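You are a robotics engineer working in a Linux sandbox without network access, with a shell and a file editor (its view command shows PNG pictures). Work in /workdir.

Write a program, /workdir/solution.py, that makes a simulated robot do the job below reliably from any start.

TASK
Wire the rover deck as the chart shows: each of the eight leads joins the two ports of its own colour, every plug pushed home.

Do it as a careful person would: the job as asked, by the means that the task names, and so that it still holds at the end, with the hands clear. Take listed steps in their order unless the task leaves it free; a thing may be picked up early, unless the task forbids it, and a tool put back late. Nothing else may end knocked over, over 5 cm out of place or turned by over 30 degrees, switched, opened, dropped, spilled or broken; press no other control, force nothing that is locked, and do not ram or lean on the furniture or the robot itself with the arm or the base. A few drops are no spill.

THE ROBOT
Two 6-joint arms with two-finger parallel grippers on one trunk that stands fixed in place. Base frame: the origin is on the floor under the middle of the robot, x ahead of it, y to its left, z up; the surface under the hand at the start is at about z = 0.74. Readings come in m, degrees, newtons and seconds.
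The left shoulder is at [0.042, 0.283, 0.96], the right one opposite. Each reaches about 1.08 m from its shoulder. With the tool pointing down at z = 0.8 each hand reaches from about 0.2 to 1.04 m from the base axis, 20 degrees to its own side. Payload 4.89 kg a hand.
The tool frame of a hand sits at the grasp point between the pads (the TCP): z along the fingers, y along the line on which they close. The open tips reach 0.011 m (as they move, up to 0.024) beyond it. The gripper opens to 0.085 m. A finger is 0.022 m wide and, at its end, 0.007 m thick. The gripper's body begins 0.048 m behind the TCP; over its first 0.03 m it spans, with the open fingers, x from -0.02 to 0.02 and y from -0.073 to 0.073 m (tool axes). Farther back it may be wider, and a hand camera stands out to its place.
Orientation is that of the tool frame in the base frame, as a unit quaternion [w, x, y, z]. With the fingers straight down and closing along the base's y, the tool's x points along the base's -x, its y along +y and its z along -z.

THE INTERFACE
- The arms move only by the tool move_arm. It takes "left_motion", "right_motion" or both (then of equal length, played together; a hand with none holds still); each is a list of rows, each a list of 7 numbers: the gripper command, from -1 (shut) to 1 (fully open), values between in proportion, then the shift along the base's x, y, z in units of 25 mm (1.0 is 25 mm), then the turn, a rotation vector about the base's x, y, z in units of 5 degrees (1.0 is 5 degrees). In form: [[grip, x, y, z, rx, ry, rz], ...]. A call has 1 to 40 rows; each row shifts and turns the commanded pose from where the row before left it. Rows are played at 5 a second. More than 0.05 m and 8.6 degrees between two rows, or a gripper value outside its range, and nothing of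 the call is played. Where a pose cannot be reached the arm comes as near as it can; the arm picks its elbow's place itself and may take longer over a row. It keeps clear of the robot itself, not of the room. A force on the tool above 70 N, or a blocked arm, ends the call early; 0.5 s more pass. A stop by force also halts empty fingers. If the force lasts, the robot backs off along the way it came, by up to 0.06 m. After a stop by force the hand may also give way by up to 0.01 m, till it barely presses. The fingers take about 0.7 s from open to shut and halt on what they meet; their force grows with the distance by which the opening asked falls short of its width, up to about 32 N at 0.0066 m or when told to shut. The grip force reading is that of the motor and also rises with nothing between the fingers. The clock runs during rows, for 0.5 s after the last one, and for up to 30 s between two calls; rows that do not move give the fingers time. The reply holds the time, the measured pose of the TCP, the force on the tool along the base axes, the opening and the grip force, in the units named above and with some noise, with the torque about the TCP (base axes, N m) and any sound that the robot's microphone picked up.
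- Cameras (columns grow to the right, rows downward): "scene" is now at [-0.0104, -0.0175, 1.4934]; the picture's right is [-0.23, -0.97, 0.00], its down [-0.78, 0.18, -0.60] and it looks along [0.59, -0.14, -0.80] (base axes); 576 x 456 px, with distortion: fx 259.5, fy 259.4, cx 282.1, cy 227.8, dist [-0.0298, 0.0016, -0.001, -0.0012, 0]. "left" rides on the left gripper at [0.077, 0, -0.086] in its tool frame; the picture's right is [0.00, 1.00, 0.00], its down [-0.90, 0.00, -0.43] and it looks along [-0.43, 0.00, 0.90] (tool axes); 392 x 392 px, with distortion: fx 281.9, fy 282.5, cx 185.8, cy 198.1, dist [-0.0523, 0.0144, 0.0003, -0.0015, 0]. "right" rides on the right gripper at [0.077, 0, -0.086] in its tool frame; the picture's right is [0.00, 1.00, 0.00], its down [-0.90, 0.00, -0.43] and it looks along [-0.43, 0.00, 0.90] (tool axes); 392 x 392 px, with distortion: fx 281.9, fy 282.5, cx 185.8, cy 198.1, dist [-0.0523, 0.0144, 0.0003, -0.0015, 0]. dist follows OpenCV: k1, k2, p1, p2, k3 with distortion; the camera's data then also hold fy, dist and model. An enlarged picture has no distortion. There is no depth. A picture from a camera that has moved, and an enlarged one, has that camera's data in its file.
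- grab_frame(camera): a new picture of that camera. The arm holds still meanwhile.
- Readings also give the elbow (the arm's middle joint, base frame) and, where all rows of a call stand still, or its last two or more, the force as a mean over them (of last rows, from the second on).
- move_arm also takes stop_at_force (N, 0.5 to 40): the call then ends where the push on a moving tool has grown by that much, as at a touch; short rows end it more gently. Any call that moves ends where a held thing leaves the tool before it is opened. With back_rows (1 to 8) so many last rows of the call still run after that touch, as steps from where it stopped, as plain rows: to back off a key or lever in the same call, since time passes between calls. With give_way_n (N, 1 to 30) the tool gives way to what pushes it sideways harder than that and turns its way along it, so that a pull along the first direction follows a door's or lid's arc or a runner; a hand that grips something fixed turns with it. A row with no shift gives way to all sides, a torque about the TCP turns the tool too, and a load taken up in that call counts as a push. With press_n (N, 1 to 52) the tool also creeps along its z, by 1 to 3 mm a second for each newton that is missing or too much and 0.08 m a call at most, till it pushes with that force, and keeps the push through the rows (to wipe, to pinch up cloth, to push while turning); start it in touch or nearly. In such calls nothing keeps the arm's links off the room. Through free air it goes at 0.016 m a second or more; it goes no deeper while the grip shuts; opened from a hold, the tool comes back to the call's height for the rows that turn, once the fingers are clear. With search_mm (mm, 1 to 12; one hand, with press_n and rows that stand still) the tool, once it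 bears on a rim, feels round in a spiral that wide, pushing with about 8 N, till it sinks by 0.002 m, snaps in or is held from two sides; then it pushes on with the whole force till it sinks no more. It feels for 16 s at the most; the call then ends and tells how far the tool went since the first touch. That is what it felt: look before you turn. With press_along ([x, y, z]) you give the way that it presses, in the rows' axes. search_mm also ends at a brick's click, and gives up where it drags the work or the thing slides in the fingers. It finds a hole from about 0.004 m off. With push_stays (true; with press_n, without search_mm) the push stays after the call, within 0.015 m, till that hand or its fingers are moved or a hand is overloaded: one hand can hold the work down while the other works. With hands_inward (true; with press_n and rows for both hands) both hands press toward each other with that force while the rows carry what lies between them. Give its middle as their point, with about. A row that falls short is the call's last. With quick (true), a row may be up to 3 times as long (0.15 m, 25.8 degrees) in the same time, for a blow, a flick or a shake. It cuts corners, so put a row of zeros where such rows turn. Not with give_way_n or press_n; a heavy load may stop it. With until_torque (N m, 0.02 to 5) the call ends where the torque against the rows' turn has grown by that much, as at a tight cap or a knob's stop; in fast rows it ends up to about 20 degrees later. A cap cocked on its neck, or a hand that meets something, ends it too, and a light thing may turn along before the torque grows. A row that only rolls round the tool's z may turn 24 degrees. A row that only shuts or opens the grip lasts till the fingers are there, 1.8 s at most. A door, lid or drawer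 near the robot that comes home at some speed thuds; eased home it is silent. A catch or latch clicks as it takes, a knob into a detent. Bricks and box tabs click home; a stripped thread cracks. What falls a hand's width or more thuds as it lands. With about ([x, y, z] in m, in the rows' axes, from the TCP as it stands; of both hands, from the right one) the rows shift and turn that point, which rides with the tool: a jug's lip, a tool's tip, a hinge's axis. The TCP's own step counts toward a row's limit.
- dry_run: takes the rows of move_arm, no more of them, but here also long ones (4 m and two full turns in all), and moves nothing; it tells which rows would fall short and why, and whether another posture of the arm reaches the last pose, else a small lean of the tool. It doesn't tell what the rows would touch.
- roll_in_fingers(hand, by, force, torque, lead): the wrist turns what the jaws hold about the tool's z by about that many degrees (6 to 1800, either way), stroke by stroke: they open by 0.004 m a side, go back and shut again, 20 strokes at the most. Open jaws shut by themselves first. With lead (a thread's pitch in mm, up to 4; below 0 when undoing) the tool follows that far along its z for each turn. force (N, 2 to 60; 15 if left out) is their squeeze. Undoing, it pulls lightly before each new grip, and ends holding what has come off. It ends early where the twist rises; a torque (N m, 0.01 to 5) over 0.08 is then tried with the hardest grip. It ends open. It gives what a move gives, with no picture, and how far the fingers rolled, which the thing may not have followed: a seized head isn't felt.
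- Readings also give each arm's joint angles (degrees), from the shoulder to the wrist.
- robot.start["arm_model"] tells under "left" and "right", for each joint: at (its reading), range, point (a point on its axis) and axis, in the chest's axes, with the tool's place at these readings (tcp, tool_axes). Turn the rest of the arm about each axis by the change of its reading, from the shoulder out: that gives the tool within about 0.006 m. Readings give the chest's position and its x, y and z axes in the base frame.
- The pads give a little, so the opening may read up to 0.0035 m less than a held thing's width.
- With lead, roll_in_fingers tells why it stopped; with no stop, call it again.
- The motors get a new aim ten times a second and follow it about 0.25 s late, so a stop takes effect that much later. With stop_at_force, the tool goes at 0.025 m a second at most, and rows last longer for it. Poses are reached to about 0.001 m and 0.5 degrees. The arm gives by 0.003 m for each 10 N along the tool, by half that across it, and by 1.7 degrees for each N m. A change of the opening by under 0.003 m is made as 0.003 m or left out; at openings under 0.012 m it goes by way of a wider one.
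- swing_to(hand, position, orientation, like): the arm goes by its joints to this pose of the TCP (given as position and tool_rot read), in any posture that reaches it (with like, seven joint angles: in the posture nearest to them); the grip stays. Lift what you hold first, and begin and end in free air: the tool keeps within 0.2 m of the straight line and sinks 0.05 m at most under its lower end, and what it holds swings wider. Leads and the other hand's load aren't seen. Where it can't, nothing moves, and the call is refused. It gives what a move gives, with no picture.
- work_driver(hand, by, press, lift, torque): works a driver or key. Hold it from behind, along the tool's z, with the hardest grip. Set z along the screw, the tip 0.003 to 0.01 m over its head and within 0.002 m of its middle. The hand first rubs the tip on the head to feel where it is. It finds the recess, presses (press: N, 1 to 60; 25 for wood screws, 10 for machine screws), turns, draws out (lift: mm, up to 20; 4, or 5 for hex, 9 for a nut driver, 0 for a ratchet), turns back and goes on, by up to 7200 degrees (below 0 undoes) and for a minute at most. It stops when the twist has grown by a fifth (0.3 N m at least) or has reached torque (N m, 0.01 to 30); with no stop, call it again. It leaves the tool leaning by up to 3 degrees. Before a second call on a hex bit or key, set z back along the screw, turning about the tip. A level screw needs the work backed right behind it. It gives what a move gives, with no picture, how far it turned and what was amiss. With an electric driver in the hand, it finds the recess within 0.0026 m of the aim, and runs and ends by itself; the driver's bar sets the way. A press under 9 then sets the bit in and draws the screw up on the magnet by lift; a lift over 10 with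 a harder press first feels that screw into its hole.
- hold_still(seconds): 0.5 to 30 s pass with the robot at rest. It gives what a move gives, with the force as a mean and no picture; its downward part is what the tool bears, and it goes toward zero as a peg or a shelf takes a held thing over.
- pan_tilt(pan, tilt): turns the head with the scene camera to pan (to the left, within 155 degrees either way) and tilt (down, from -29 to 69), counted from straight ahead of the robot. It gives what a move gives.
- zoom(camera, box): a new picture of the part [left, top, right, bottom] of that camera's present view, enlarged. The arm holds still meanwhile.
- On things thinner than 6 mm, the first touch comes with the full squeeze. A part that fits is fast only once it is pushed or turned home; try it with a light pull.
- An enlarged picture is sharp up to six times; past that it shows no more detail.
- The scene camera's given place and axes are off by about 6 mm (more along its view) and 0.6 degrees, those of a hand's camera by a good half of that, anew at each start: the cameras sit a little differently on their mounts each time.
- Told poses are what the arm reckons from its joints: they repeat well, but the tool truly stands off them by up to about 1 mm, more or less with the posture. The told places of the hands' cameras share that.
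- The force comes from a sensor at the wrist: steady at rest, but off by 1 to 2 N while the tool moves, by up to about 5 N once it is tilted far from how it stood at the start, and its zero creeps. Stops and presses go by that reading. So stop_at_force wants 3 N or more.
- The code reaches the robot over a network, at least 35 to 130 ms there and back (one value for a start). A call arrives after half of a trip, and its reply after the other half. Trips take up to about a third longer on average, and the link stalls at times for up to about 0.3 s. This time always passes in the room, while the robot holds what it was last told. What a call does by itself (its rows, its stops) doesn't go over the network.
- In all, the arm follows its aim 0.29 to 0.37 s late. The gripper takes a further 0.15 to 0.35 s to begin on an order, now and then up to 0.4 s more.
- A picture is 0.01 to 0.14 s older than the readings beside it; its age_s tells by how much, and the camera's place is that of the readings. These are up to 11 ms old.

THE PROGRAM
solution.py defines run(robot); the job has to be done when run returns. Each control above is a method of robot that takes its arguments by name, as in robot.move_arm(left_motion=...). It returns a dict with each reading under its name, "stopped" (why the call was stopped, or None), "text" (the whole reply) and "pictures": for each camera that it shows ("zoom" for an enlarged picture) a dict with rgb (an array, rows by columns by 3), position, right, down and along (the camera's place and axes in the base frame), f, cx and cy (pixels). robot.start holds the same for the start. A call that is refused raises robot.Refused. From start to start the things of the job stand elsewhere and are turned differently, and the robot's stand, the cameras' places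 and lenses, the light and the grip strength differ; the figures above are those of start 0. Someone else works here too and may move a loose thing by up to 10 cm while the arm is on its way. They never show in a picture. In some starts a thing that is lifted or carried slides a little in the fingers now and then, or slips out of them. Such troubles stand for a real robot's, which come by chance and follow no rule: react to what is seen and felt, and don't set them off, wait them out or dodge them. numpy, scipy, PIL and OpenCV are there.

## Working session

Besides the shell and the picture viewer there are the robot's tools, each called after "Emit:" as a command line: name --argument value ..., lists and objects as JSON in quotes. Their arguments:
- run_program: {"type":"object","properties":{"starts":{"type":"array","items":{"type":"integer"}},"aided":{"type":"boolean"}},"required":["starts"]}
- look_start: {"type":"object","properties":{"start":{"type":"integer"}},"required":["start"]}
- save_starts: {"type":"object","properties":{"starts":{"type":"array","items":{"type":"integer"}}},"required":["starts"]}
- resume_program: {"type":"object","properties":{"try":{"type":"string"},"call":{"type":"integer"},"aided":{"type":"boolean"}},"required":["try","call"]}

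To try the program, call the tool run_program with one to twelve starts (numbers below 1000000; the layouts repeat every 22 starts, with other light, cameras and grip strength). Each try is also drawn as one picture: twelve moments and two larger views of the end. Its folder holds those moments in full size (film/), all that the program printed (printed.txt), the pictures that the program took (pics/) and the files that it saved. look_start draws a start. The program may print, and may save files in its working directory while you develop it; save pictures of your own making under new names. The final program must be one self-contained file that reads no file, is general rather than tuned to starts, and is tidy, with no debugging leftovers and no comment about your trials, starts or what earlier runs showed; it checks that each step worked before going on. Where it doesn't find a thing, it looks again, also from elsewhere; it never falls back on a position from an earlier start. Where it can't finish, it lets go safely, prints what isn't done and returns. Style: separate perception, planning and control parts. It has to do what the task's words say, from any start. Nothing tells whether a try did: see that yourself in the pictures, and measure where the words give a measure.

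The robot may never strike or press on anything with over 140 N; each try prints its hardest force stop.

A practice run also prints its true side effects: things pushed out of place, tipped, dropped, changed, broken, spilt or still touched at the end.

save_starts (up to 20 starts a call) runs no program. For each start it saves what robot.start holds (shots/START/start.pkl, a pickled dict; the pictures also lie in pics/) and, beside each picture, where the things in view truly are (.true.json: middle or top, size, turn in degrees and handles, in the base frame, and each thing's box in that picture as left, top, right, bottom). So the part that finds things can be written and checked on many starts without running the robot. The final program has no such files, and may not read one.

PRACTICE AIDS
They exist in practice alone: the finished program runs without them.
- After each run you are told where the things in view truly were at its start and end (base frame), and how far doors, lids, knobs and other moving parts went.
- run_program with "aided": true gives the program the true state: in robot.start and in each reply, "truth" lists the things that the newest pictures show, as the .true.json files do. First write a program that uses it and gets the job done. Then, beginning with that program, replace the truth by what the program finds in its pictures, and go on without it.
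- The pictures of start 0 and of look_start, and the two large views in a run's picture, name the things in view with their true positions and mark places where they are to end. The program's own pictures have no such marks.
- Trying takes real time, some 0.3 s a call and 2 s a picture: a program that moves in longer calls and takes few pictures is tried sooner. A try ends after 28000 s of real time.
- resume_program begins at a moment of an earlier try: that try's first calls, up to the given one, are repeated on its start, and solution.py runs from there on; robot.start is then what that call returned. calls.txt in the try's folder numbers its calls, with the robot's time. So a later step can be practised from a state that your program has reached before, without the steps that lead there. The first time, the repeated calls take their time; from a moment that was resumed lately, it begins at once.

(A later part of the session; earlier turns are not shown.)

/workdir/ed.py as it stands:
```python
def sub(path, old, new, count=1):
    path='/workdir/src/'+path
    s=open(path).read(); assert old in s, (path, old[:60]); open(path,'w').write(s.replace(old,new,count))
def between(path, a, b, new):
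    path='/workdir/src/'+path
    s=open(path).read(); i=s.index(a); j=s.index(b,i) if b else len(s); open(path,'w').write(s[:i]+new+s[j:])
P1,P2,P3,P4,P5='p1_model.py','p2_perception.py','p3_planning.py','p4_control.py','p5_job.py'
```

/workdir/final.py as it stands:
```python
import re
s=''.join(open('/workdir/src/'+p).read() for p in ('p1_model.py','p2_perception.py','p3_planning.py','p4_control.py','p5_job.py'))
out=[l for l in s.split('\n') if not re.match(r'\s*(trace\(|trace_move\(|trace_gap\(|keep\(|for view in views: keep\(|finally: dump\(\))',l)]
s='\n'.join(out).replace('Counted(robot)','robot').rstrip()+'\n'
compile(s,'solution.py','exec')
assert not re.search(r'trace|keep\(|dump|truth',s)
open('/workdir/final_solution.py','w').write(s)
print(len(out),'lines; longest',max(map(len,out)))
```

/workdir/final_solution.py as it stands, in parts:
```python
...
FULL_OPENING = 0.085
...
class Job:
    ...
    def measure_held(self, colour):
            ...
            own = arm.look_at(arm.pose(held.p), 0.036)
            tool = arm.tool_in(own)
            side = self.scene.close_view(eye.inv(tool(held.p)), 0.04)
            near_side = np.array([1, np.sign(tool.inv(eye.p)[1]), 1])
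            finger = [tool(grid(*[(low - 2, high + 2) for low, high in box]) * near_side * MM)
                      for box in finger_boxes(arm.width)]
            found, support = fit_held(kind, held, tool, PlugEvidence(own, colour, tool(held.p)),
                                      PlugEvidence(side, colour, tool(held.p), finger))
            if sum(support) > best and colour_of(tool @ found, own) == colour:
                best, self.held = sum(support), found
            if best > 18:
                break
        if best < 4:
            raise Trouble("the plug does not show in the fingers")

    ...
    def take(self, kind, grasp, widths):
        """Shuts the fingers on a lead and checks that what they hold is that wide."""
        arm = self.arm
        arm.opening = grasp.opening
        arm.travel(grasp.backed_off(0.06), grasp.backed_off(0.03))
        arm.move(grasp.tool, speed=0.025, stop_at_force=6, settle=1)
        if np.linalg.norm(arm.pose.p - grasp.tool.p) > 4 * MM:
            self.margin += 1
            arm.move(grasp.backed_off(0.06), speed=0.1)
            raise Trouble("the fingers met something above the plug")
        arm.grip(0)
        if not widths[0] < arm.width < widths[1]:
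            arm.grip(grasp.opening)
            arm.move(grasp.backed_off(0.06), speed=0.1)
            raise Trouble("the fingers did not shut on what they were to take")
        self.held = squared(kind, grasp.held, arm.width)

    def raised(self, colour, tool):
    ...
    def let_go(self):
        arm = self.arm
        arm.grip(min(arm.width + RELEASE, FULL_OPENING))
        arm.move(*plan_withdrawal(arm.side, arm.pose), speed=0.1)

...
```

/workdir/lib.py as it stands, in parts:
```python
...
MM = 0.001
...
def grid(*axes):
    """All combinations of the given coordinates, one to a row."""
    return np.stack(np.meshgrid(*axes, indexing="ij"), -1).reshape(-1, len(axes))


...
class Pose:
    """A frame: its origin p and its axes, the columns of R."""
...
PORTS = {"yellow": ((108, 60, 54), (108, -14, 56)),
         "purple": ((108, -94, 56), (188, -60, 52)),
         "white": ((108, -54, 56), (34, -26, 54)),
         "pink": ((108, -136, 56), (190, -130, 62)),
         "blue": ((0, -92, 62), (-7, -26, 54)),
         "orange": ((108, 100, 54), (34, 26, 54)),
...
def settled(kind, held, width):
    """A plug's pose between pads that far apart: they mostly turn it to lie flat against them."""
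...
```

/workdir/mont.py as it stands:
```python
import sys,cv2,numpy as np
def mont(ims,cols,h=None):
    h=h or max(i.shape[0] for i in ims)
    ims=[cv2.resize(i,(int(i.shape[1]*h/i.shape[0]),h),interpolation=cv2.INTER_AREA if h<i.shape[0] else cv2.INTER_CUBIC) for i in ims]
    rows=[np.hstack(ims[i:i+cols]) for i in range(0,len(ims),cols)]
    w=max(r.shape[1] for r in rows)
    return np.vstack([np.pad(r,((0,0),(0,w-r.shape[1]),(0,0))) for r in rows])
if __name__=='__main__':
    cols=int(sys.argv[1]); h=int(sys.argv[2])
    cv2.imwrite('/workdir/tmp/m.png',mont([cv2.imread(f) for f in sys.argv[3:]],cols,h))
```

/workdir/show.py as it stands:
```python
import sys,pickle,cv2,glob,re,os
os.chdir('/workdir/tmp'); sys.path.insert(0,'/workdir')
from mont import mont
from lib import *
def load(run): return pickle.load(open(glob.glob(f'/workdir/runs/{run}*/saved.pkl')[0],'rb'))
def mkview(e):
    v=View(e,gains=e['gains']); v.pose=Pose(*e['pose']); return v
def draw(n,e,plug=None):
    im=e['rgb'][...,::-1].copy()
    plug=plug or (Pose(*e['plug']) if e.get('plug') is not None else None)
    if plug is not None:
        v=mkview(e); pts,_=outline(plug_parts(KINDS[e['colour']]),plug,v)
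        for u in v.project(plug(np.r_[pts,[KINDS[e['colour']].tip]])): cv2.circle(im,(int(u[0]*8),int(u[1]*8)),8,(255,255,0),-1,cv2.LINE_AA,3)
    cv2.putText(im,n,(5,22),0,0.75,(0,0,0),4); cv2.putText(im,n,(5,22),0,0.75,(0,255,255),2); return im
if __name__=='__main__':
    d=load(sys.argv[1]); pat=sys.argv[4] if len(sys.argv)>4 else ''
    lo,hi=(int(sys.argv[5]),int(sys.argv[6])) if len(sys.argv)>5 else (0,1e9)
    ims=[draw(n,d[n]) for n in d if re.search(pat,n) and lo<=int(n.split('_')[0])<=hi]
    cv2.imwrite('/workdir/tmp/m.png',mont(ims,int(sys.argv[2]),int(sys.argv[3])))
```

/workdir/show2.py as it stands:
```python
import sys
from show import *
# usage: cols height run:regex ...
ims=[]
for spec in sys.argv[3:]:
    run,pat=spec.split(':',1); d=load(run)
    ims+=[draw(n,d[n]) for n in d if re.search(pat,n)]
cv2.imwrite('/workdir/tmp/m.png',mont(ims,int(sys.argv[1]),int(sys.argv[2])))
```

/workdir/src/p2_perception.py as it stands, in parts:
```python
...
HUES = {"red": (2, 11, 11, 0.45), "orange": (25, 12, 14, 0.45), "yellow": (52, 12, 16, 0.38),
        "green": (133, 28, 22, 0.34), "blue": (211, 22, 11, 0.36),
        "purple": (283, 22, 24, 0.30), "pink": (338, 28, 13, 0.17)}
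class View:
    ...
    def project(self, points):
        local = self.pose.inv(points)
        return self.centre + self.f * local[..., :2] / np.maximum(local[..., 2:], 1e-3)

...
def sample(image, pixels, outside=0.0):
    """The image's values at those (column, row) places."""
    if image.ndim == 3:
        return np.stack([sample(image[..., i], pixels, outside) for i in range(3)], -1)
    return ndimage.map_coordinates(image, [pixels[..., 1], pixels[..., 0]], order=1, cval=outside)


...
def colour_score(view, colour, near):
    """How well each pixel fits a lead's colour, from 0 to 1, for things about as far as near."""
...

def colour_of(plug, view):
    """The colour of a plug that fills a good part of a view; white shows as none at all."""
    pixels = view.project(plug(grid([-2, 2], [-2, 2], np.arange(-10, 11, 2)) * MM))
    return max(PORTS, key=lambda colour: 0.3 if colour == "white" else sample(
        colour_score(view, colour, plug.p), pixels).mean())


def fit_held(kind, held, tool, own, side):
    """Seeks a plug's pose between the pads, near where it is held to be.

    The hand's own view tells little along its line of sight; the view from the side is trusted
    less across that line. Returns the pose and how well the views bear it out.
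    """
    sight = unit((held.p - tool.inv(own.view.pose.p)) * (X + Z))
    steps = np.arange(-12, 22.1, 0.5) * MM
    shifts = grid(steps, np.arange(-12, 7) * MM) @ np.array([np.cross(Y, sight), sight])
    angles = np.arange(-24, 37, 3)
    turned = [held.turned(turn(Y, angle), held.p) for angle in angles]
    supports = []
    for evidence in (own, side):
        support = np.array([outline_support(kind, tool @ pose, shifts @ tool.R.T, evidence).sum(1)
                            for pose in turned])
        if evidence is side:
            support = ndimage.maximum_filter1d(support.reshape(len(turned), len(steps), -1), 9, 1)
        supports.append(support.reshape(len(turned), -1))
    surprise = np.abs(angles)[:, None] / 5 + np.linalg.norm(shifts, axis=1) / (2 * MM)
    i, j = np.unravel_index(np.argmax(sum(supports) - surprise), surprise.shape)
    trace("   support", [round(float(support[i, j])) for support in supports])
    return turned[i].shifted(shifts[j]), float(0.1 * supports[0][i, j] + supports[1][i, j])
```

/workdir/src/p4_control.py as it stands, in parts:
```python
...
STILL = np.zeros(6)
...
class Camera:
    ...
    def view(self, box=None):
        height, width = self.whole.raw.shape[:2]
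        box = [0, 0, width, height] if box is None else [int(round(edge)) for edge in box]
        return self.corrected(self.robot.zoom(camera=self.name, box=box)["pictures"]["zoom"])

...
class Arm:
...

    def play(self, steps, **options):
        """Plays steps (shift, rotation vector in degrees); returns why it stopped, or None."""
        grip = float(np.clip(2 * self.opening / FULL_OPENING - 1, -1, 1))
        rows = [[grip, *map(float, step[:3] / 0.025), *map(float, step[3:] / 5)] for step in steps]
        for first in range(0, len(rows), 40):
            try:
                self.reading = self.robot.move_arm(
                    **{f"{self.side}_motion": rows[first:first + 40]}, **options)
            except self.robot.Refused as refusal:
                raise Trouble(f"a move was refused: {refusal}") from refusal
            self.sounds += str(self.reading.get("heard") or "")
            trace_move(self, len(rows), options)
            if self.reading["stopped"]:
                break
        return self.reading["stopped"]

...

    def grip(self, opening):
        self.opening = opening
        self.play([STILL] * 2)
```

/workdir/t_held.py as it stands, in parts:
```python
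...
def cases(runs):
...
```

```bash
cd /workdir && ls | head -100 | tr '\n' ' '; echo; ls -d */034* 2>/dev/null | head -3; cat lg.sh; d=$(ls -d */034_start3006); sed -n 108,118p $d/calls.txt | cut -c1-220; cat t_held.py
```

```text
base.py col.py e.py ed.py ends.py final.py final_solution.py flats.py gaps.py land.py lg.sh lib.py log.txt mk.sh mont.py pics pushes.py runs shifts.py shots show.py show2.py skews.py slants.py sm.sh solution.py src src_011 src_012 src_016 src_019 src_020 src_021 src_old start0 t_col.py t_dbg.py t_deck.py t_end.py t_end2.py t_exp.py t_grid.py t_held.py t_lay.py t_loc.py t_pinch.py t_plan.py t_top.py t_w.py t_wh.py t_x.py tmp tri.py 
runs/034_start3000
runs/034_start3001
runs/034_start3002
#!/bin/sh
# usage: lg.sh run from to [m]
f=$(ls -d /workdir/runs/$1)/log.txt
awk -v a=${2:-0} -v b=${3:-99999} '{n=substr($1,2)+0; if(n>=a&&n<=b)print}' $f | grep -v "spot\|fit_deck$( [ -z "$4" ] && echo '\| mv \|approach')" | sed 's/  */ /g; s/\[ /[/g' | cut -c1-${W:-130}
108 193.7 s zoom
109 195.8 s move_arm
110 195.9 s zoom
111 198.0 s move_arm
112 198.1 s zoom
113 201.8 s move_arm
114 203.9 s move_arm
115 205.0 s move_arm
116 208.4 s move_arm
117 209.9 s move_arm
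118 212.0 s move_arm
from show import *
import multiprocessing as mp
def cases(runs):
    out=[]
    for r in runs:
      for f in sorted(glob.glob(f'/workdir/runs/{r}*/saved.pkl')):
        d=pickle.load(open(f,'rb')); log=open(f[:-9]+'log.txt').read().split('\n')
        for n in d:
            if 'mown' in n:
                k=int(n.split('_')[0]); nxt=[l for l in log if re.match(r'\[(\d+)\] (gap 26|gap rest|measured|TROUBLE)',l) and int(l[1:l.index(']')])>k][:1]
                out.append((f[14:-10].replace('start','')+':'+str(k),d[n],d[n.replace('mown','mside')],nxt[0] if nxt else ''))
    return out
def evid(a,b):
    own,side=mkview(a),mkview(b); tool,held=Pose(*a['tool']),Pose(*a['held']); c=a['colour']
    near=np.array([1,np.sign(tool.inv(side.pose.p)[1]),1])
    finger=[tool(grid(*[(lo-2,hi+2) for lo,hi in box])*near*MM) for box in finger_boxes(a['width'])]
    return KINDS[c],held,tool,PlugEvidence(own,c,tool(held.p)),PlugEvidence(side,c,tool(held.p),finger)
def one(i):
    name,a,b,nxt=C[i]; args=evid(a,b); found,s=fit_held(*args); old=args[2].inv@Pose(*a['plug'])
    return found,s,old,args[1],args[2]
if __name__=='__main__':
    C=[c for c in cases(sys.argv[1].split(',')) if re.search(sys.argv[2],c[1]['colour']) and slant_of(Pose(*c[1]['held']))>15]
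    with mp.Pool(2) as P: R=P.map(one,range(len(C)))
    ims=[]
    for (name,a,b,nxt),(found,s,old,held,tool) in zip(C,R):
        tip=KINDS[a['colour']].tip; d=np.linalg.norm(found(tip)-old(tip))/MM; da=slant_of(found)-slant_of(old)
        if d>2 or abs(da)>6.5 or s<float(sys.argv[3]):
            print(name,a['colour'],held_str(held)[:-3],'old',held_str(old)[:-3],'new',held_str(found)[:-3],round(s),bool(re.search("snap|rest True",nxt)))
            for e in (a,b):
                im=draw('',e,tool@found); u=mkview(e).project(tool(held.p)); h=int(0.04*mkview(e).scale(tool.p))
                if e is b: im=cv2.getRectSubPix(im,(2*h,2*h),tuple(map(float,u)))
                im=cv2.resize(im,(300,300),interpolation=cv2.INTER_CUBIC); cv2.putText(im,name,(5,18),0,0.6,(0,255,255),2); ims.append(im)
    print(len(C),'support pct',np.percentile([r[1] for r in R],[0,5,25,50],axis=0).T)
    if ims: cv2.imwrite('/workdir/tmp/m.png',mont(ims[:32],8,240))
```

```bash
cd /workdir && cp solution.py solution_dev034.py && cp -r src src_034 && cat > solution.py <<'E'
def run(robot):
    s=robot.start
    side='right'
    print(s['right_position'],s['right_gripper_width'])
    r=robot.move_arm(right_motion=[[-1,0,0,0,0,0,0]]*2, give_way_n=12)
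    print(r['text'][:900])
    r=robot.hold_still(seconds=0.5)
    print(r['right_position'],r['right_gripper_width'],r['right_wrist_force'])
E
W=200 ./lg.sh 034_start3006 112 118 m
cat > t_colour.py <<'E'
from t_held import *
C=cases(['032','033','034'])
rows=[]
for name,a,b,nxt in C:
    own=mkview(a); plug=Pose(*a['plug']); c=a['colour']
    pixels = own.project(plug(grid([-2, 2], [-2, 2], np.arange(-10, 11, 2)) * MM))
    sc={k:sample(colour_score(own,k,plug.p),pixels).mean() for k in PORTS if k!='white'}
    mine=sc.get(c,np.nan); other=max((v,k) for k,v in sc.items() if k!=c)
    rows.append((name,c,mine,other))
    if (c=='white' and other[0]>0.1) or (c!='white' and (mine<0.5 or other[0]>0.25)):
        print(name,c,round(mine,2),other[1],round(other[0],2),np.median(sample(own.rgb,pixels),0).round(2))
print(len(rows))
E
timeout 550 python3 t_colour.py
```

```text
[112] located purple [21.2 -285.2 4. ] yaw 168 pitch -3 roll 0 0.827
[112] grasp 2.348 ('c(-5.8,25.1) a40 r0', 29, [-12.0, 50.0, 0.0]) cable 7
[113] mv r 201.8 11 [606.2 -361.7 794.6] [-12. 50. 0.] F [-0.4 2.6 2.9] w 29.3 
[114] mv r 203.9 7 [605.1 -361.8 765.6] [-12. 50. 0.] F [-0.1 2.9 2.8] w 29.3 s 
[115] mv r 205.0 2 [605.4 -361.7 766.8] [-11. 50. 1.] F [0.6 1.8 7.3] w 19.1 row 1 (right hand): the force on the tool passed its limit at 70 N (the readings are from after the stop)
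[116] mv r 208.4 13 [680.5 -326.7 1030.5] [-12. 50. -0.] F [-0.3 2.7 2.9] w 0.0 
[116] TROUBLE purple the lead slipped out of the fingers
[117] mv r 209.9 2 [680.6 -326.7 1030.4] [-12. 50. -0.] F [-0.1 2.6 2.7] w 7.9 
[118] mv r 212.0 7 [718.4 -336. 1132. ] [-12. 25. -0.] F [-1. 1.7 1.5] w 7.9 
[118] ==== PLUG purple [0, 1] 212.0
032_9903:435 orange 0.48 green 0.08 [0.38 0.28 0.18]
033_2008:555 purple 0.49 pink 0.49 [0.2  0.11 0.2 ]
033_2008:558 purple 0.49 pink 0.5 [0.19 0.11 0.21]
033_2008:561 purple 0.49 pink 0.5 [0.21 0.11 0.21]
613
```

Emit:
resume_program --try "034_start3006" --call 114

```text
start 3006: the program ran to its end; ended at 206 s after 2 calls; force stops 1, the hardest at 70 N; side effects: wd purple lead a is still touched; wd white lead is still touched; picture: runs/035_start3006/film.png
truly, at the start (base frame, m): red lead middle [0.749, 0.243, 0.743]; red plug middle [0.626, 0.252, 0.746], turned -93.0 degrees; red plug middle [0.873, 0.238, 0.746], turned -93.0 degrees; orange lead middle [0.618, 0.223, 0.743]; orange plug middle [0.494, 0.227, 0.746], turned -91.0 degrees; orange plug middle [0.741, 0.223, 0.746], turned -91.0 degrees; yellow lead middle [0.623, 0.162, 0.743]; yellow plug middle [0.499, 0.166, 0.746], turned -90.0 degrees; yellow plug middle [0.746, 0.163, 0.746], turned -90.0 degrees; green lead middle [0.645, 0.12, 0.743]; green plug middle [0.521, 0.123, 0.746], turned -90.0 degrees; green plug middle [0.769, 0.122, 0.746], turned -90.0 degrees; blue lead middle [0.683, -0.289, 0.743]; blue plug middle [0.559, -0.291, 0.746], turned -90.0 degrees; blue plug middle [0.807, -0.292, 0.746], turned -90.0 degrees; white lead middle [0.657, -0.373, 0.743]
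truly, at the end (base frame, m): red lead middle [0.749, 0.243, 0.743]; red plug middle [0.626, 0.252, 0.746], turned -93.0 degrees; red plug middle [0.873, 0.238, 0.746], turned -93.0 degrees; orange lead middle [0.618, 0.223, 0.743]; orange plug middle [0.494, 0.227, 0.746], turned -91.0 degrees; orange plug middle [0.741, 0.223, 0.746], turned -91.0 degrees; yellow lead middle [0.679, -0.04, 0.874]; yellow plug middle [0.679, -0.015, 0.808], turned 1.0 degrees; yellow plug middle [0.679, -0.089, 0.81], turned 104.0 degrees; green lead middle [0.645, 0.12, 0.743]; green plug middle [0.521, 0.123, 0.746], turned -90.0 degrees; green plug middle [0.769, 0.122, 0.746], turned -90.0 degrees; blue lead middle [0.683, -0.289, 0.743]; blue plug middle [0.559, -0.291, 0.746], turned -90.0 degrees; white lead middle [0.658, -0.37, 0.744]; white plug middle [0.542, -0.322, 0.747], turned -114.0 degrees
[0.6052, -0.3616, 0.7655] 0.0293
t: 205.0
left_position: [0.2795, 0.7402, 1.1202]
left_tool_rot: [-0.003, 0.001, 1.0, 0.001]
left_wrist_force: [-0.3, -0.5, 0.1]
left_torque: [0.05, -0.05, -0.02]
left_gripper_width: 0.0851
left_grip_force: 0.0
left_joint angles: [-75.6, -17.4, 0.0, 107.9, 90.5, 90.3, -75.6]
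left_elbow: [0.035, 0.295, 1.3649]
right_position: [0.6054, -0.3619, 0.7669]
right_tool_rot: [-0.418, 0.093, 0.902, 0.047]
right_wrist_force: [0.6, 1.8, 7.3]
right_torque: [-0.21, -0.38, 0.19]
right_gripper_width: 0.0191
right_grip_force: 0.1
right_joint angles: [-9.2, 51.0, 0.0, 74.5, 75.7, 87.6, 1.5]
right_elbow: [0.3869, -0.4659, 1.227]
right joints allow a turn about the tool's z of: [170.0, -170.0]
chest position: [0.0001, -0.0001, 0.96]
chest axes: [[1.0, 0.0, 0.0], [0.0, 1.0, 0.0001], [0.0, -0.0001, 1.0]]
head pan, tilt: [-7.6, 48.6]
stops so far: 1, the hardest at 70 N
stopped in row 1 (right hand): the force 
[0.6053, -0.3619, 0.7668] 0.0191 [0.4, 1.4, 6.5]
```

```bash
cd /workdir && cat > solution.py <<'E'
def run(robot):
    s=robot.start
    g=lambda w:2*w/85-1
    r=robot.move_arm(right_motion=[[g(w),0,0,0,0,0,0] for w in (25,21,17,13,0,0)], stop_at_force=12)
    print(r['t'],r['right_position'],r['right_gripper_width'],r['right_wrist_force'],r['stopped'])
E
W=200 ./lg.sh 034_start3006 236 262; cat show.py | head -30
```

```text
[236] located white [65.2 -205.1 16.1] yaw -136 pitch 37 roll 20 0.873
[236] grasp 1.088 ('c(-2.9,21.6) a35 r0', 24, [60.0, 16.0, 16.0]) cable 9
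[243] support [1, 9]
[243] measured c(-2.9,21.6) a35 r0 -> c(-2.9,21.6) a38 r0 [0.0 8.9]
[246] support [4, 8]
[246] measured c(-2.9,21.6) a35 r0 -> c(-2.9,21.6) a38 r0 [0.0 8.2]
[249] support [8, 6]
[249] measured c(-2.9,21.6) a35 r0 -> c(-5.5,18.3) a35 r0 [0.0 6.4]
[249] insertion cable -21 lean 165
[253] gap touch [-0.3 -0.8 16.7] thud
[254] gap plain [-2.1 -1.2 15.6] thud
[258] gap again [-1.3 0. 15.6] thud
[259] gap plain [-2.6 0.2 14.8] thud
import sys,pickle,cv2,glob,re,os
os.chdir('/workdir/tmp'); sys.path.insert(0,'/workdir')
from mont import mont
from lib import *
def load(run): return pickle.load(open(glob.glob(f'/workdir/runs/{run}*/saved.pkl')[0],'rb'))
def mkview(e):
    v=View(e,gains=e['gains']); v.pose=Pose(*e['pose']); return v
def draw(n,e,plug=None):
    im=e['rgb'][...,::-1].copy()
    plug=plug or (Pose(*e['plug']) if e.get('plug') is not None else None)
    if plug is not None:
        v=mkview(e); pts,_=outline(plug_parts(KINDS[e['colour']]),plug,v)
        for u in v.project(plug(np.r_[pts,[KINDS[e['colour']].tip]])): cv2.circle(im,(int(u[0]*8),int(u[1]*8)),8,(255,255,0),-1,cv2.LINE_AA,3)
    cv2.putText(im,n,(5,22),0,0.75,(0,0,0),4); cv2.putText(im,n,(5,22),0,0.75,(0,255,255),2); return im
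if __name__=='__main__':
    d=load(sys.argv[1]); pat=sys.argv[4] if len(sys.argv)>4 else ''
    lo,hi=(int(sys.argv[5]),int(sys.argv[6])) if len(sys.argv)>5 else (0,1e9)
    ims=[draw(n,d[n]) for n in d if re.search(pat,n) and lo<=int(n.split('_')[0])<=hi]
    cv2.imwrite('/workdir/tmp/m.png',mont(ims,int(sys.argv[2]),int(sys.argv[3])))
```

Emit:
resume_program --try "034_start3006" --call 114

```text
start 3006: the program ran to its end; ended at 211 s after 1 calls; force stops 0; side effects: wd purple lead a is still touched; wd white lead is still touched; picture: runs/036_start3006/film.png
truly, at the start (base frame, m): red lead middle [0.749, 0.243, 0.743]; red plug middle [0.626, 0.252, 0.746], turned -93.0 degrees; red plug middle [0.873, 0.238, 0.746], turned -93.0 degrees; orange lead middle [0.618, 0.223, 0.743]; orange plug middle [0.494, 0.227, 0.746], turned -91.0 degrees; orange plug middle [0.741, 0.223, 0.746], turned -91.0 degrees; yellow lead middle [0.623, 0.162, 0.743]; yellow plug middle [0.499, 0.166, 0.746], turned -90.0 degrees; yellow plug middle [0.746, 0.163, 0.746], turned -90.0 degrees; green lead middle [0.645, 0.12, 0.743]; green plug middle [0.521, 0.123, 0.746], turned -90.0 degrees; green plug middle [0.769, 0.122, 0.746], turned -90.0 degrees; blue lead middle [0.683, -0.289, 0.743]; blue plug middle [0.559, -0.291, 0.746], turned -90.0 degrees; blue plug middle [0.807, -0.292, 0.746], turned -90.0 degrees; white lead middle [0.657, -0.373, 0.743]
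truly, at the end (base frame, m): red lead middle [0.749, 0.243, 0.743]; red plug middle [0.626, 0.252, 0.746], turned -93.0 degrees; orange lead middle [0.618, 0.223, 0.743]; orange plug middle [0.494, 0.227, 0.746], turned -91.0 degrees; yellow lead middle [0.679, -0.04, 0.874]; green lead middle [0.645, 0.12, 0.743]; green plug middle [0.521, 0.123, 0.746], turned -90.0 degrees; blue lead middle [0.683, -0.289, 0.743]; blue plug middle [0.559, -0.291, 0.746], turned -90.0 degrees; white lead middle [0.656, -0.368, 0.744]; white plug middle [0.538, -0.333, 0.746], turned -103.0 degrees; purple lead middle [0.711, -0.39, 0.743]; purple plug middle [0.591, -0.359, 0.745], turned -102.0 degrees; pink lead middle [0.699, -0.442, 0.743]; pink plug middle [0.578, -0.418, 0.745], turned -102.0 degrees; cell middle [0.645, -0.487, 0.776], turned -90.0 degrees
211.2 [0.6053, -0.3617, 0.7657] 0.0172 [0.5, 2.6, 3.3] None
```

```bash
cd /workdir && cat > solution.py <<'E'
def run(robot):
    s=robot.start
    g=lambda w:2*w/85-1
    r=robot.move_arm(right_motion=[[g(w),0,0,0,0,0,0] for w in (23,17,0,0)], stop_at_force=12)
    print(r['t'],r['right_position'],r['right_gripper_width'],r['right_wrist_force'],r['stopped'])
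E
W=120 ./lg.sh 034_start3006 260 290; python3 show2.py 5 300 '034_start3006:^2[4-7]._(mown|mside|stuck)'
```

```text
[263] gap again [1.4 0.3 14.4] thud
[264] gap search [-5.4 1. 9.1] thud
[265] gap rock [-3.9 1. 1.6] thud
[266] gap rock [-3.6 0.9 -1.1] thud
[267] gap rest False False [-3.4 1.1 -1.2] thud
[272] support [4, 16]
[272] measured c(-2.9,21.6) a38 r0 -> c(-4.9,17.5) a41 r0 [0.0 16.8]
[272] insertion cable -21 lean None
[272] TROUBLE white the plug sits badly in the fingers
[272] put_down
[276] ==== PLUG white [1] 515.1
[286] located white [-3.3 -123.6 50.8] yaw 91 pitch 5 roll -37 0.5
```

Emit:
resume_program --try "034_start3006" --call 114

```text
start 3006: the program ran to its end; ended at 206 s after 1 calls; force stops 0; side effects: wd purple lead a is still touched; wd white lead is still touched; picture: runs/037_start3006/film.png
truly, at the start (base frame, m): red lead middle [0.749, 0.243, 0.743]; red plug middle [0.626, 0.252, 0.746], turned -93.0 degrees; red plug middle [0.873, 0.238, 0.746], turned -93.0 degrees; orange lead middle [0.618, 0.223, 0.743]; orange plug middle [0.494, 0.227, 0.746], turned -91.0 degrees; orange plug middle [0.741, 0.223, 0.746], turned -91.0 degrees; yellow lead middle [0.623, 0.162, 0.743]; yellow plug middle [0.499, 0.166, 0.746], turned -90.0 degrees; yellow plug middle [0.746, 0.163, 0.746], turned -90.0 degrees; green lead middle [0.645, 0.12, 0.743]; green plug middle [0.521, 0.123, 0.746], turned -90.0 degrees; green plug middle [0.769, 0.122, 0.746], turned -90.0 degrees; blue lead middle [0.683, -0.289, 0.743]; blue plug middle [0.559, -0.291, 0.746], turned -90.0 degrees; blue plug middle [0.807, -0.292, 0.746], turned -90.0 degrees; white lead middle [0.657, -0.373, 0.743]
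truly, at the end (base frame, m): red lead middle [0.749, 0.243, 0.743]; red plug middle [0.626, 0.252, 0.746], turned -93.0 degrees; orange lead middle [0.618, 0.223, 0.743]; orange plug middle [0.494, 0.227, 0.746], turned -91.0 degrees; yellow lead middle [0.679, -0.04, 0.874]; green lead middle [0.645, 0.12, 0.743]; green plug middle [0.521, 0.123, 0.746], turned -90.0 degrees; blue lead middle [0.683, -0.289, 0.743]; blue plug middle [0.559, -0.291, 0.746], turned -90.0 degrees; white lead middle [0.657, -0.37, 0.745]; white plug middle [0.542, -0.322, 0.746], turned -120.0 degrees; purple lead middle [0.706, -0.386, 0.743]; purple plug middle [0.586, -0.359, 0.746], turned -97.0 degrees; pink plug middle [0.578, -0.418, 0.745], turned -102.0 degrees; cell middle [0.645, -0.487, 0.776], turned -90.0 degrees; cell middle [0.699, -0.487, 0.776], turned -90.0 degrees
205.8 [0.6051, -0.3619, 0.7664] 0.0176 [0.0, 2.6, 5.5] None
```

View /workdir/tmp/m.png

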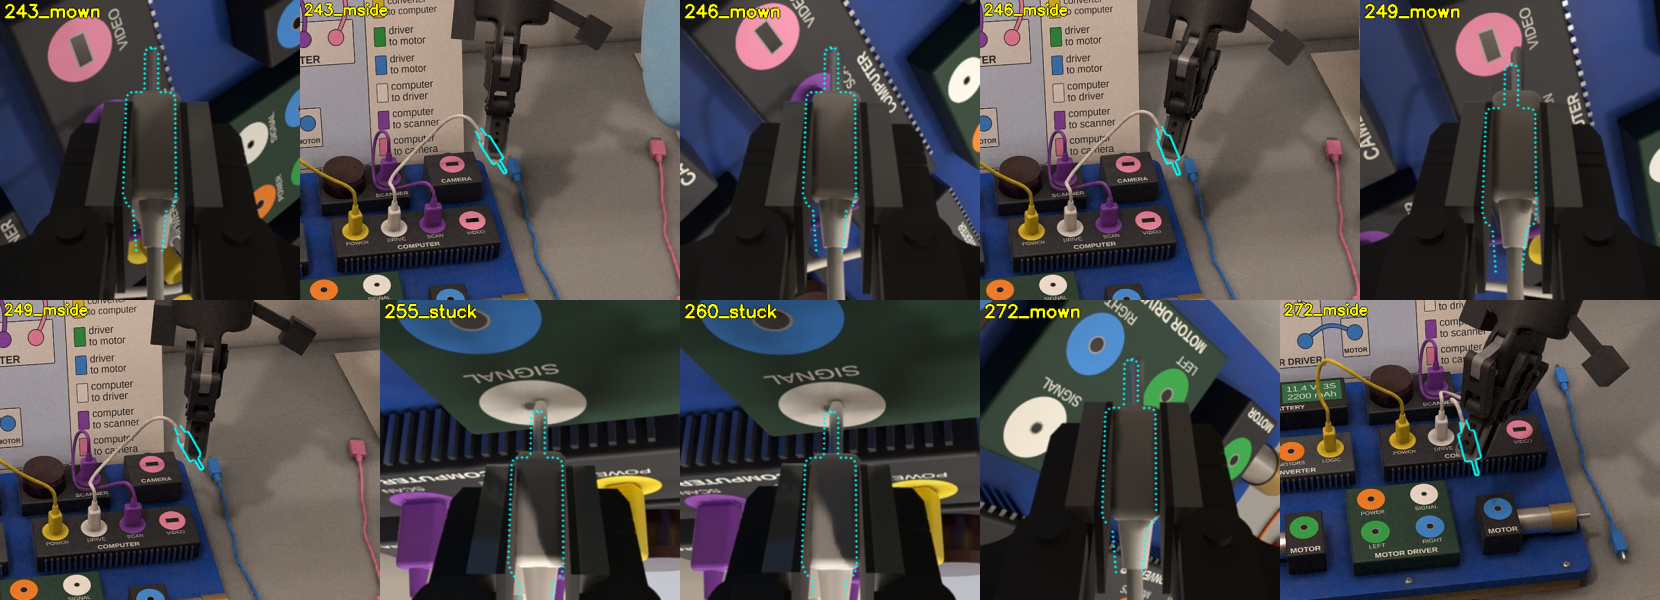

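```bash
cd /workdir && cat > solution.py <<'E'
def run(robot):
    s=robot.start
    g=lambda w:2*w/85-1
    r=robot.move_arm(right_motion=[[g(w),0,0,0,0,0,0] for w in (0,0)], stop_at_force=12)
    print(r['t'],r['right_position'],r['right_gripper_width'],r['right_wrist_force'],r['stopped'])
E
```

```text
(no output)
```

Emit:
resume_program --try "034_start3006" --call 114

```text
start 3006: the program ran to its end; ended at 205 s after 1 calls; force stops 1, the hardest at 70 N; side effects: wd purple lead a is still touched; wd white lead is still touched; picture: runs/038_start3006/film.png
truly, at the start (base frame, m): red lead middle [0.749, 0.243, 0.743]; red plug middle [0.626, 0.252, 0.746], turned -93.0 degrees; red plug middle [0.873, 0.238, 0.746], turned -93.0 degrees; orange lead middle [0.618, 0.223, 0.743]; orange plug middle [0.494, 0.227, 0.746], turned -91.0 degrees; orange plug middle [0.741, 0.223, 0.746], turned -91.0 degrees; yellow lead middle [0.623, 0.162, 0.743]; yellow plug middle [0.499, 0.166, 0.746], turned -90.0 degrees; yellow plug middle [0.746, 0.163, 0.746], turned -90.0 degrees; green lead middle [0.645, 0.12, 0.743]; green plug middle [0.521, 0.123, 0.746], turned -90.0 degrees; green plug middle [0.769, 0.122, 0.746], turned -90.0 degrees; blue lead middle [0.683, -0.289, 0.743]; blue plug middle [0.559, -0.291, 0.746], turned -90.0 degrees; blue plug middle [0.807, -0.292, 0.746], turned -90.0 degrees; white lead middle [0.657, -0.373, 0.743]
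truly, at the end (base frame, m): red lead middle [0.749, 0.243, 0.743]; red plug middle [0.626, 0.252, 0.746], turned -93.0 degrees; orange lead middle [0.618, 0.223, 0.743]; orange plug middle [0.494, 0.227, 0.746], turned -91.0 degrees; yellow lead middle [0.679, -0.04, 0.874]; green lead middle [0.645, 0.12, 0.743]; green plug middle [0.521, 0.123, 0.746], turned -90.0 degrees; blue lead middle [0.683, -0.289, 0.743]; blue plug middle [0.559, -0.291, 0.746], turned -90.0 degrees; white lead middle [0.658, -0.37, 0.744]; white plug middle [0.542, -0.322, 0.747], turned -114.0 degrees; purple lead middle [0.7, -0.388, 0.743]; purple plug middle [0.581, -0.359, 0.746], turned -90.0 degrees; pink plug middle [0.578, -0.418, 0.745], turned -102.0 degrees; cell middle [0.645, -0.487, 0.776], turned -90.0 degrees; cell middle [0.699, -0.487, 0.776], turned -90.0 degrees
205.0 [0.6053, -0.3618, 0.7668] 0.0191 [0.6, 1.8, 7.3] stopped in row 1 (right hand): the force on the tool passed its limit at 70 N (the readings are from after the stop); the commanded pose is now the measured one
```

```bash
cd /workdir && cat > e.py <<'E'
from ed import *
between(P4,'    def play(self, steps','        for first in range(0, len(rows), 40):','''    def play(self, steps, stages=(), **options):
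        """Plays steps (shift, rotation vector in degrees); returns why it stopped, or None.

        The fingers go to their opening by way of the stages, one to a step.
        """
        grips = np.clip(2 * np.r_[stages, [self.opening] * len(steps)] / FULL_OPENING - 1, -1, 1)
        rows = [np.r_[grip, step[:3] / 0.025, step[3:] / 5].tolist()
                for grip, step in zip(grips, steps)]
''')
sub(P4,'''    def grip(self, opening):
        self.opening = opening
        self.play([STILL] * 2)
''','''    def open_to(self, opening):
        self.opening = opening
        self.play([STILL] * 2)

    def shut(self):
        """Shuts the fingers slowly enough to push a cable aside; returns why it stopped, or None."""
        stages = np.arange(self.opening, 12.5 * MM, -6 * MM)[1:]
        self.opening = 0
        return self.play([STILL] * (len(stages) + 2), stages)
''')
sub(P5,'''        else:
            arm.grip(0)
            if widths[0] < arm.width < widths[1]:
                self.held = settled(kind, grasp.held, arm.width)
                return
            arm.grip(grasp.opening)
''','''        elif not arm.shut() and widths[0] < arm.width < widths[1]:
            self.held = settled(kind, grasp.held, arm.width)
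            return
        else:
            arm.open_to(grasp.opening)
''')
sub(P5,'arm.grip(min(arm.width','arm.open_to(min(arm.width')
between(P2,'def colour_of(plug, view):','def fit_held(','''def has_colour(plug, view, colour):
    """Whether a plug that fills a good part of a view has that colour; white shows as none."""
    pixels = view.project(plug(grid([-2, 2], [-2, 2], np.arange(-10, 11, 2)) * MM))
    scores = {each: sample(colour_score(view, each, plug.p), pixels).mean() for each in HUES}
    return scores.get(colour, 0.3) > 0.7 * max(0.3, *scores.values())


''')
sub(P5,'colour_of(tool @ found, own) == colour','has_colour(tool @ found, own, colour)')
E
cat ed.py; python3 e.py && ./mk.sh && grep -n "def play" -A22 src/p4_control.py && grep -n "def has_colour" -A9 src/p2_perception.py && grep -n "\.grip(" src/p*.py; python3 final.py; python3 -m pyflakes final_solution.py 2>&1 | head
```

```text
def sub(path, old, new, count=1):
    path='/workdir/src/'+path
    s=open(path).read(); assert old in s, (path, old[:60]); open(path,'w').write(s.replace(old,new,count))
def between(path, a, b, new):
    path='/workdir/src/'+path
    s=open(path).read(); i=s.index(a); j=s.index(b,i) if b else len(s); open(path,'w').write(s[:i]+new+s[j:])
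P1,P2,P3,P4,P5='p1_model.py','p2_perception.py','p3_planning.py','p4_control.py','p5_job.py'
79:    def play(self, steps, stages=(), **options):
80-        """Plays steps (shift, rotation vector in degrees); returns why it stopped, or None.
81-
82-        The fingers go to their opening by way of the stages, one to a step.
83-        """
84-        grips = np.clip(2 * np.r_[stages, [self.opening] * len(steps)] / FULL_OPENING - 1, -1, 1)
85-        rows = [np.r_[grip, step[:3] / 0.025, step[3:] / 5].tolist()
86-                for grip, step in zip(grips, steps)]
87-        for first in range(0, len(rows), 40):
88-            try:
89-                self.reading = self.robot.move_arm(
90-                    **{f"{self.side}_motion": rows[first:first + 40]}, **options)
91-            except self.robot.Refused as refusal:
92-                raise Trouble(f"a move was refused: {refusal}") from refusal
93-            self.sounds += str(self.reading.get("heard") or "")
94-            trace_move(self, len(rows), options)
95-            if self.reading["stopped"]:
96-                break
97-        return self.reading["stopped"]
98-
99-    def move(self, *goals, speed=0.2, turn_speed=40.0, easing=1, settle=0, **options):
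100-        """Goes through the goals; returns why it stopped early, or None."""
101-        poses = plan_path(self.side, [self.pose, *goals], speed / ROWS_PER_SECOND,
432:def has_colour(plug, view, colour):
433-    """Whether a plug that fills a good part of a view has that colour; white shows as none."""
434-    pixels = view.project(plug(grid([-2, 2], [-2, 2], np.arange(-10, 11, 2)) * MM))
435-    scores = {each: sample(colour_score(view, each, plug.p), pixels).mean() for each in HUES}
436-    return scores.get(colour, 0.3) > 0.7 * max(0.3, *scores.values())
437-
438-
439-def fit_held(kind, held, tool, own, side):
440-    """Seeks a plug's pose between the pads, near where it is held to be.
441-
1737 lines; longest 102
python3.13: No module named pyflakes
```

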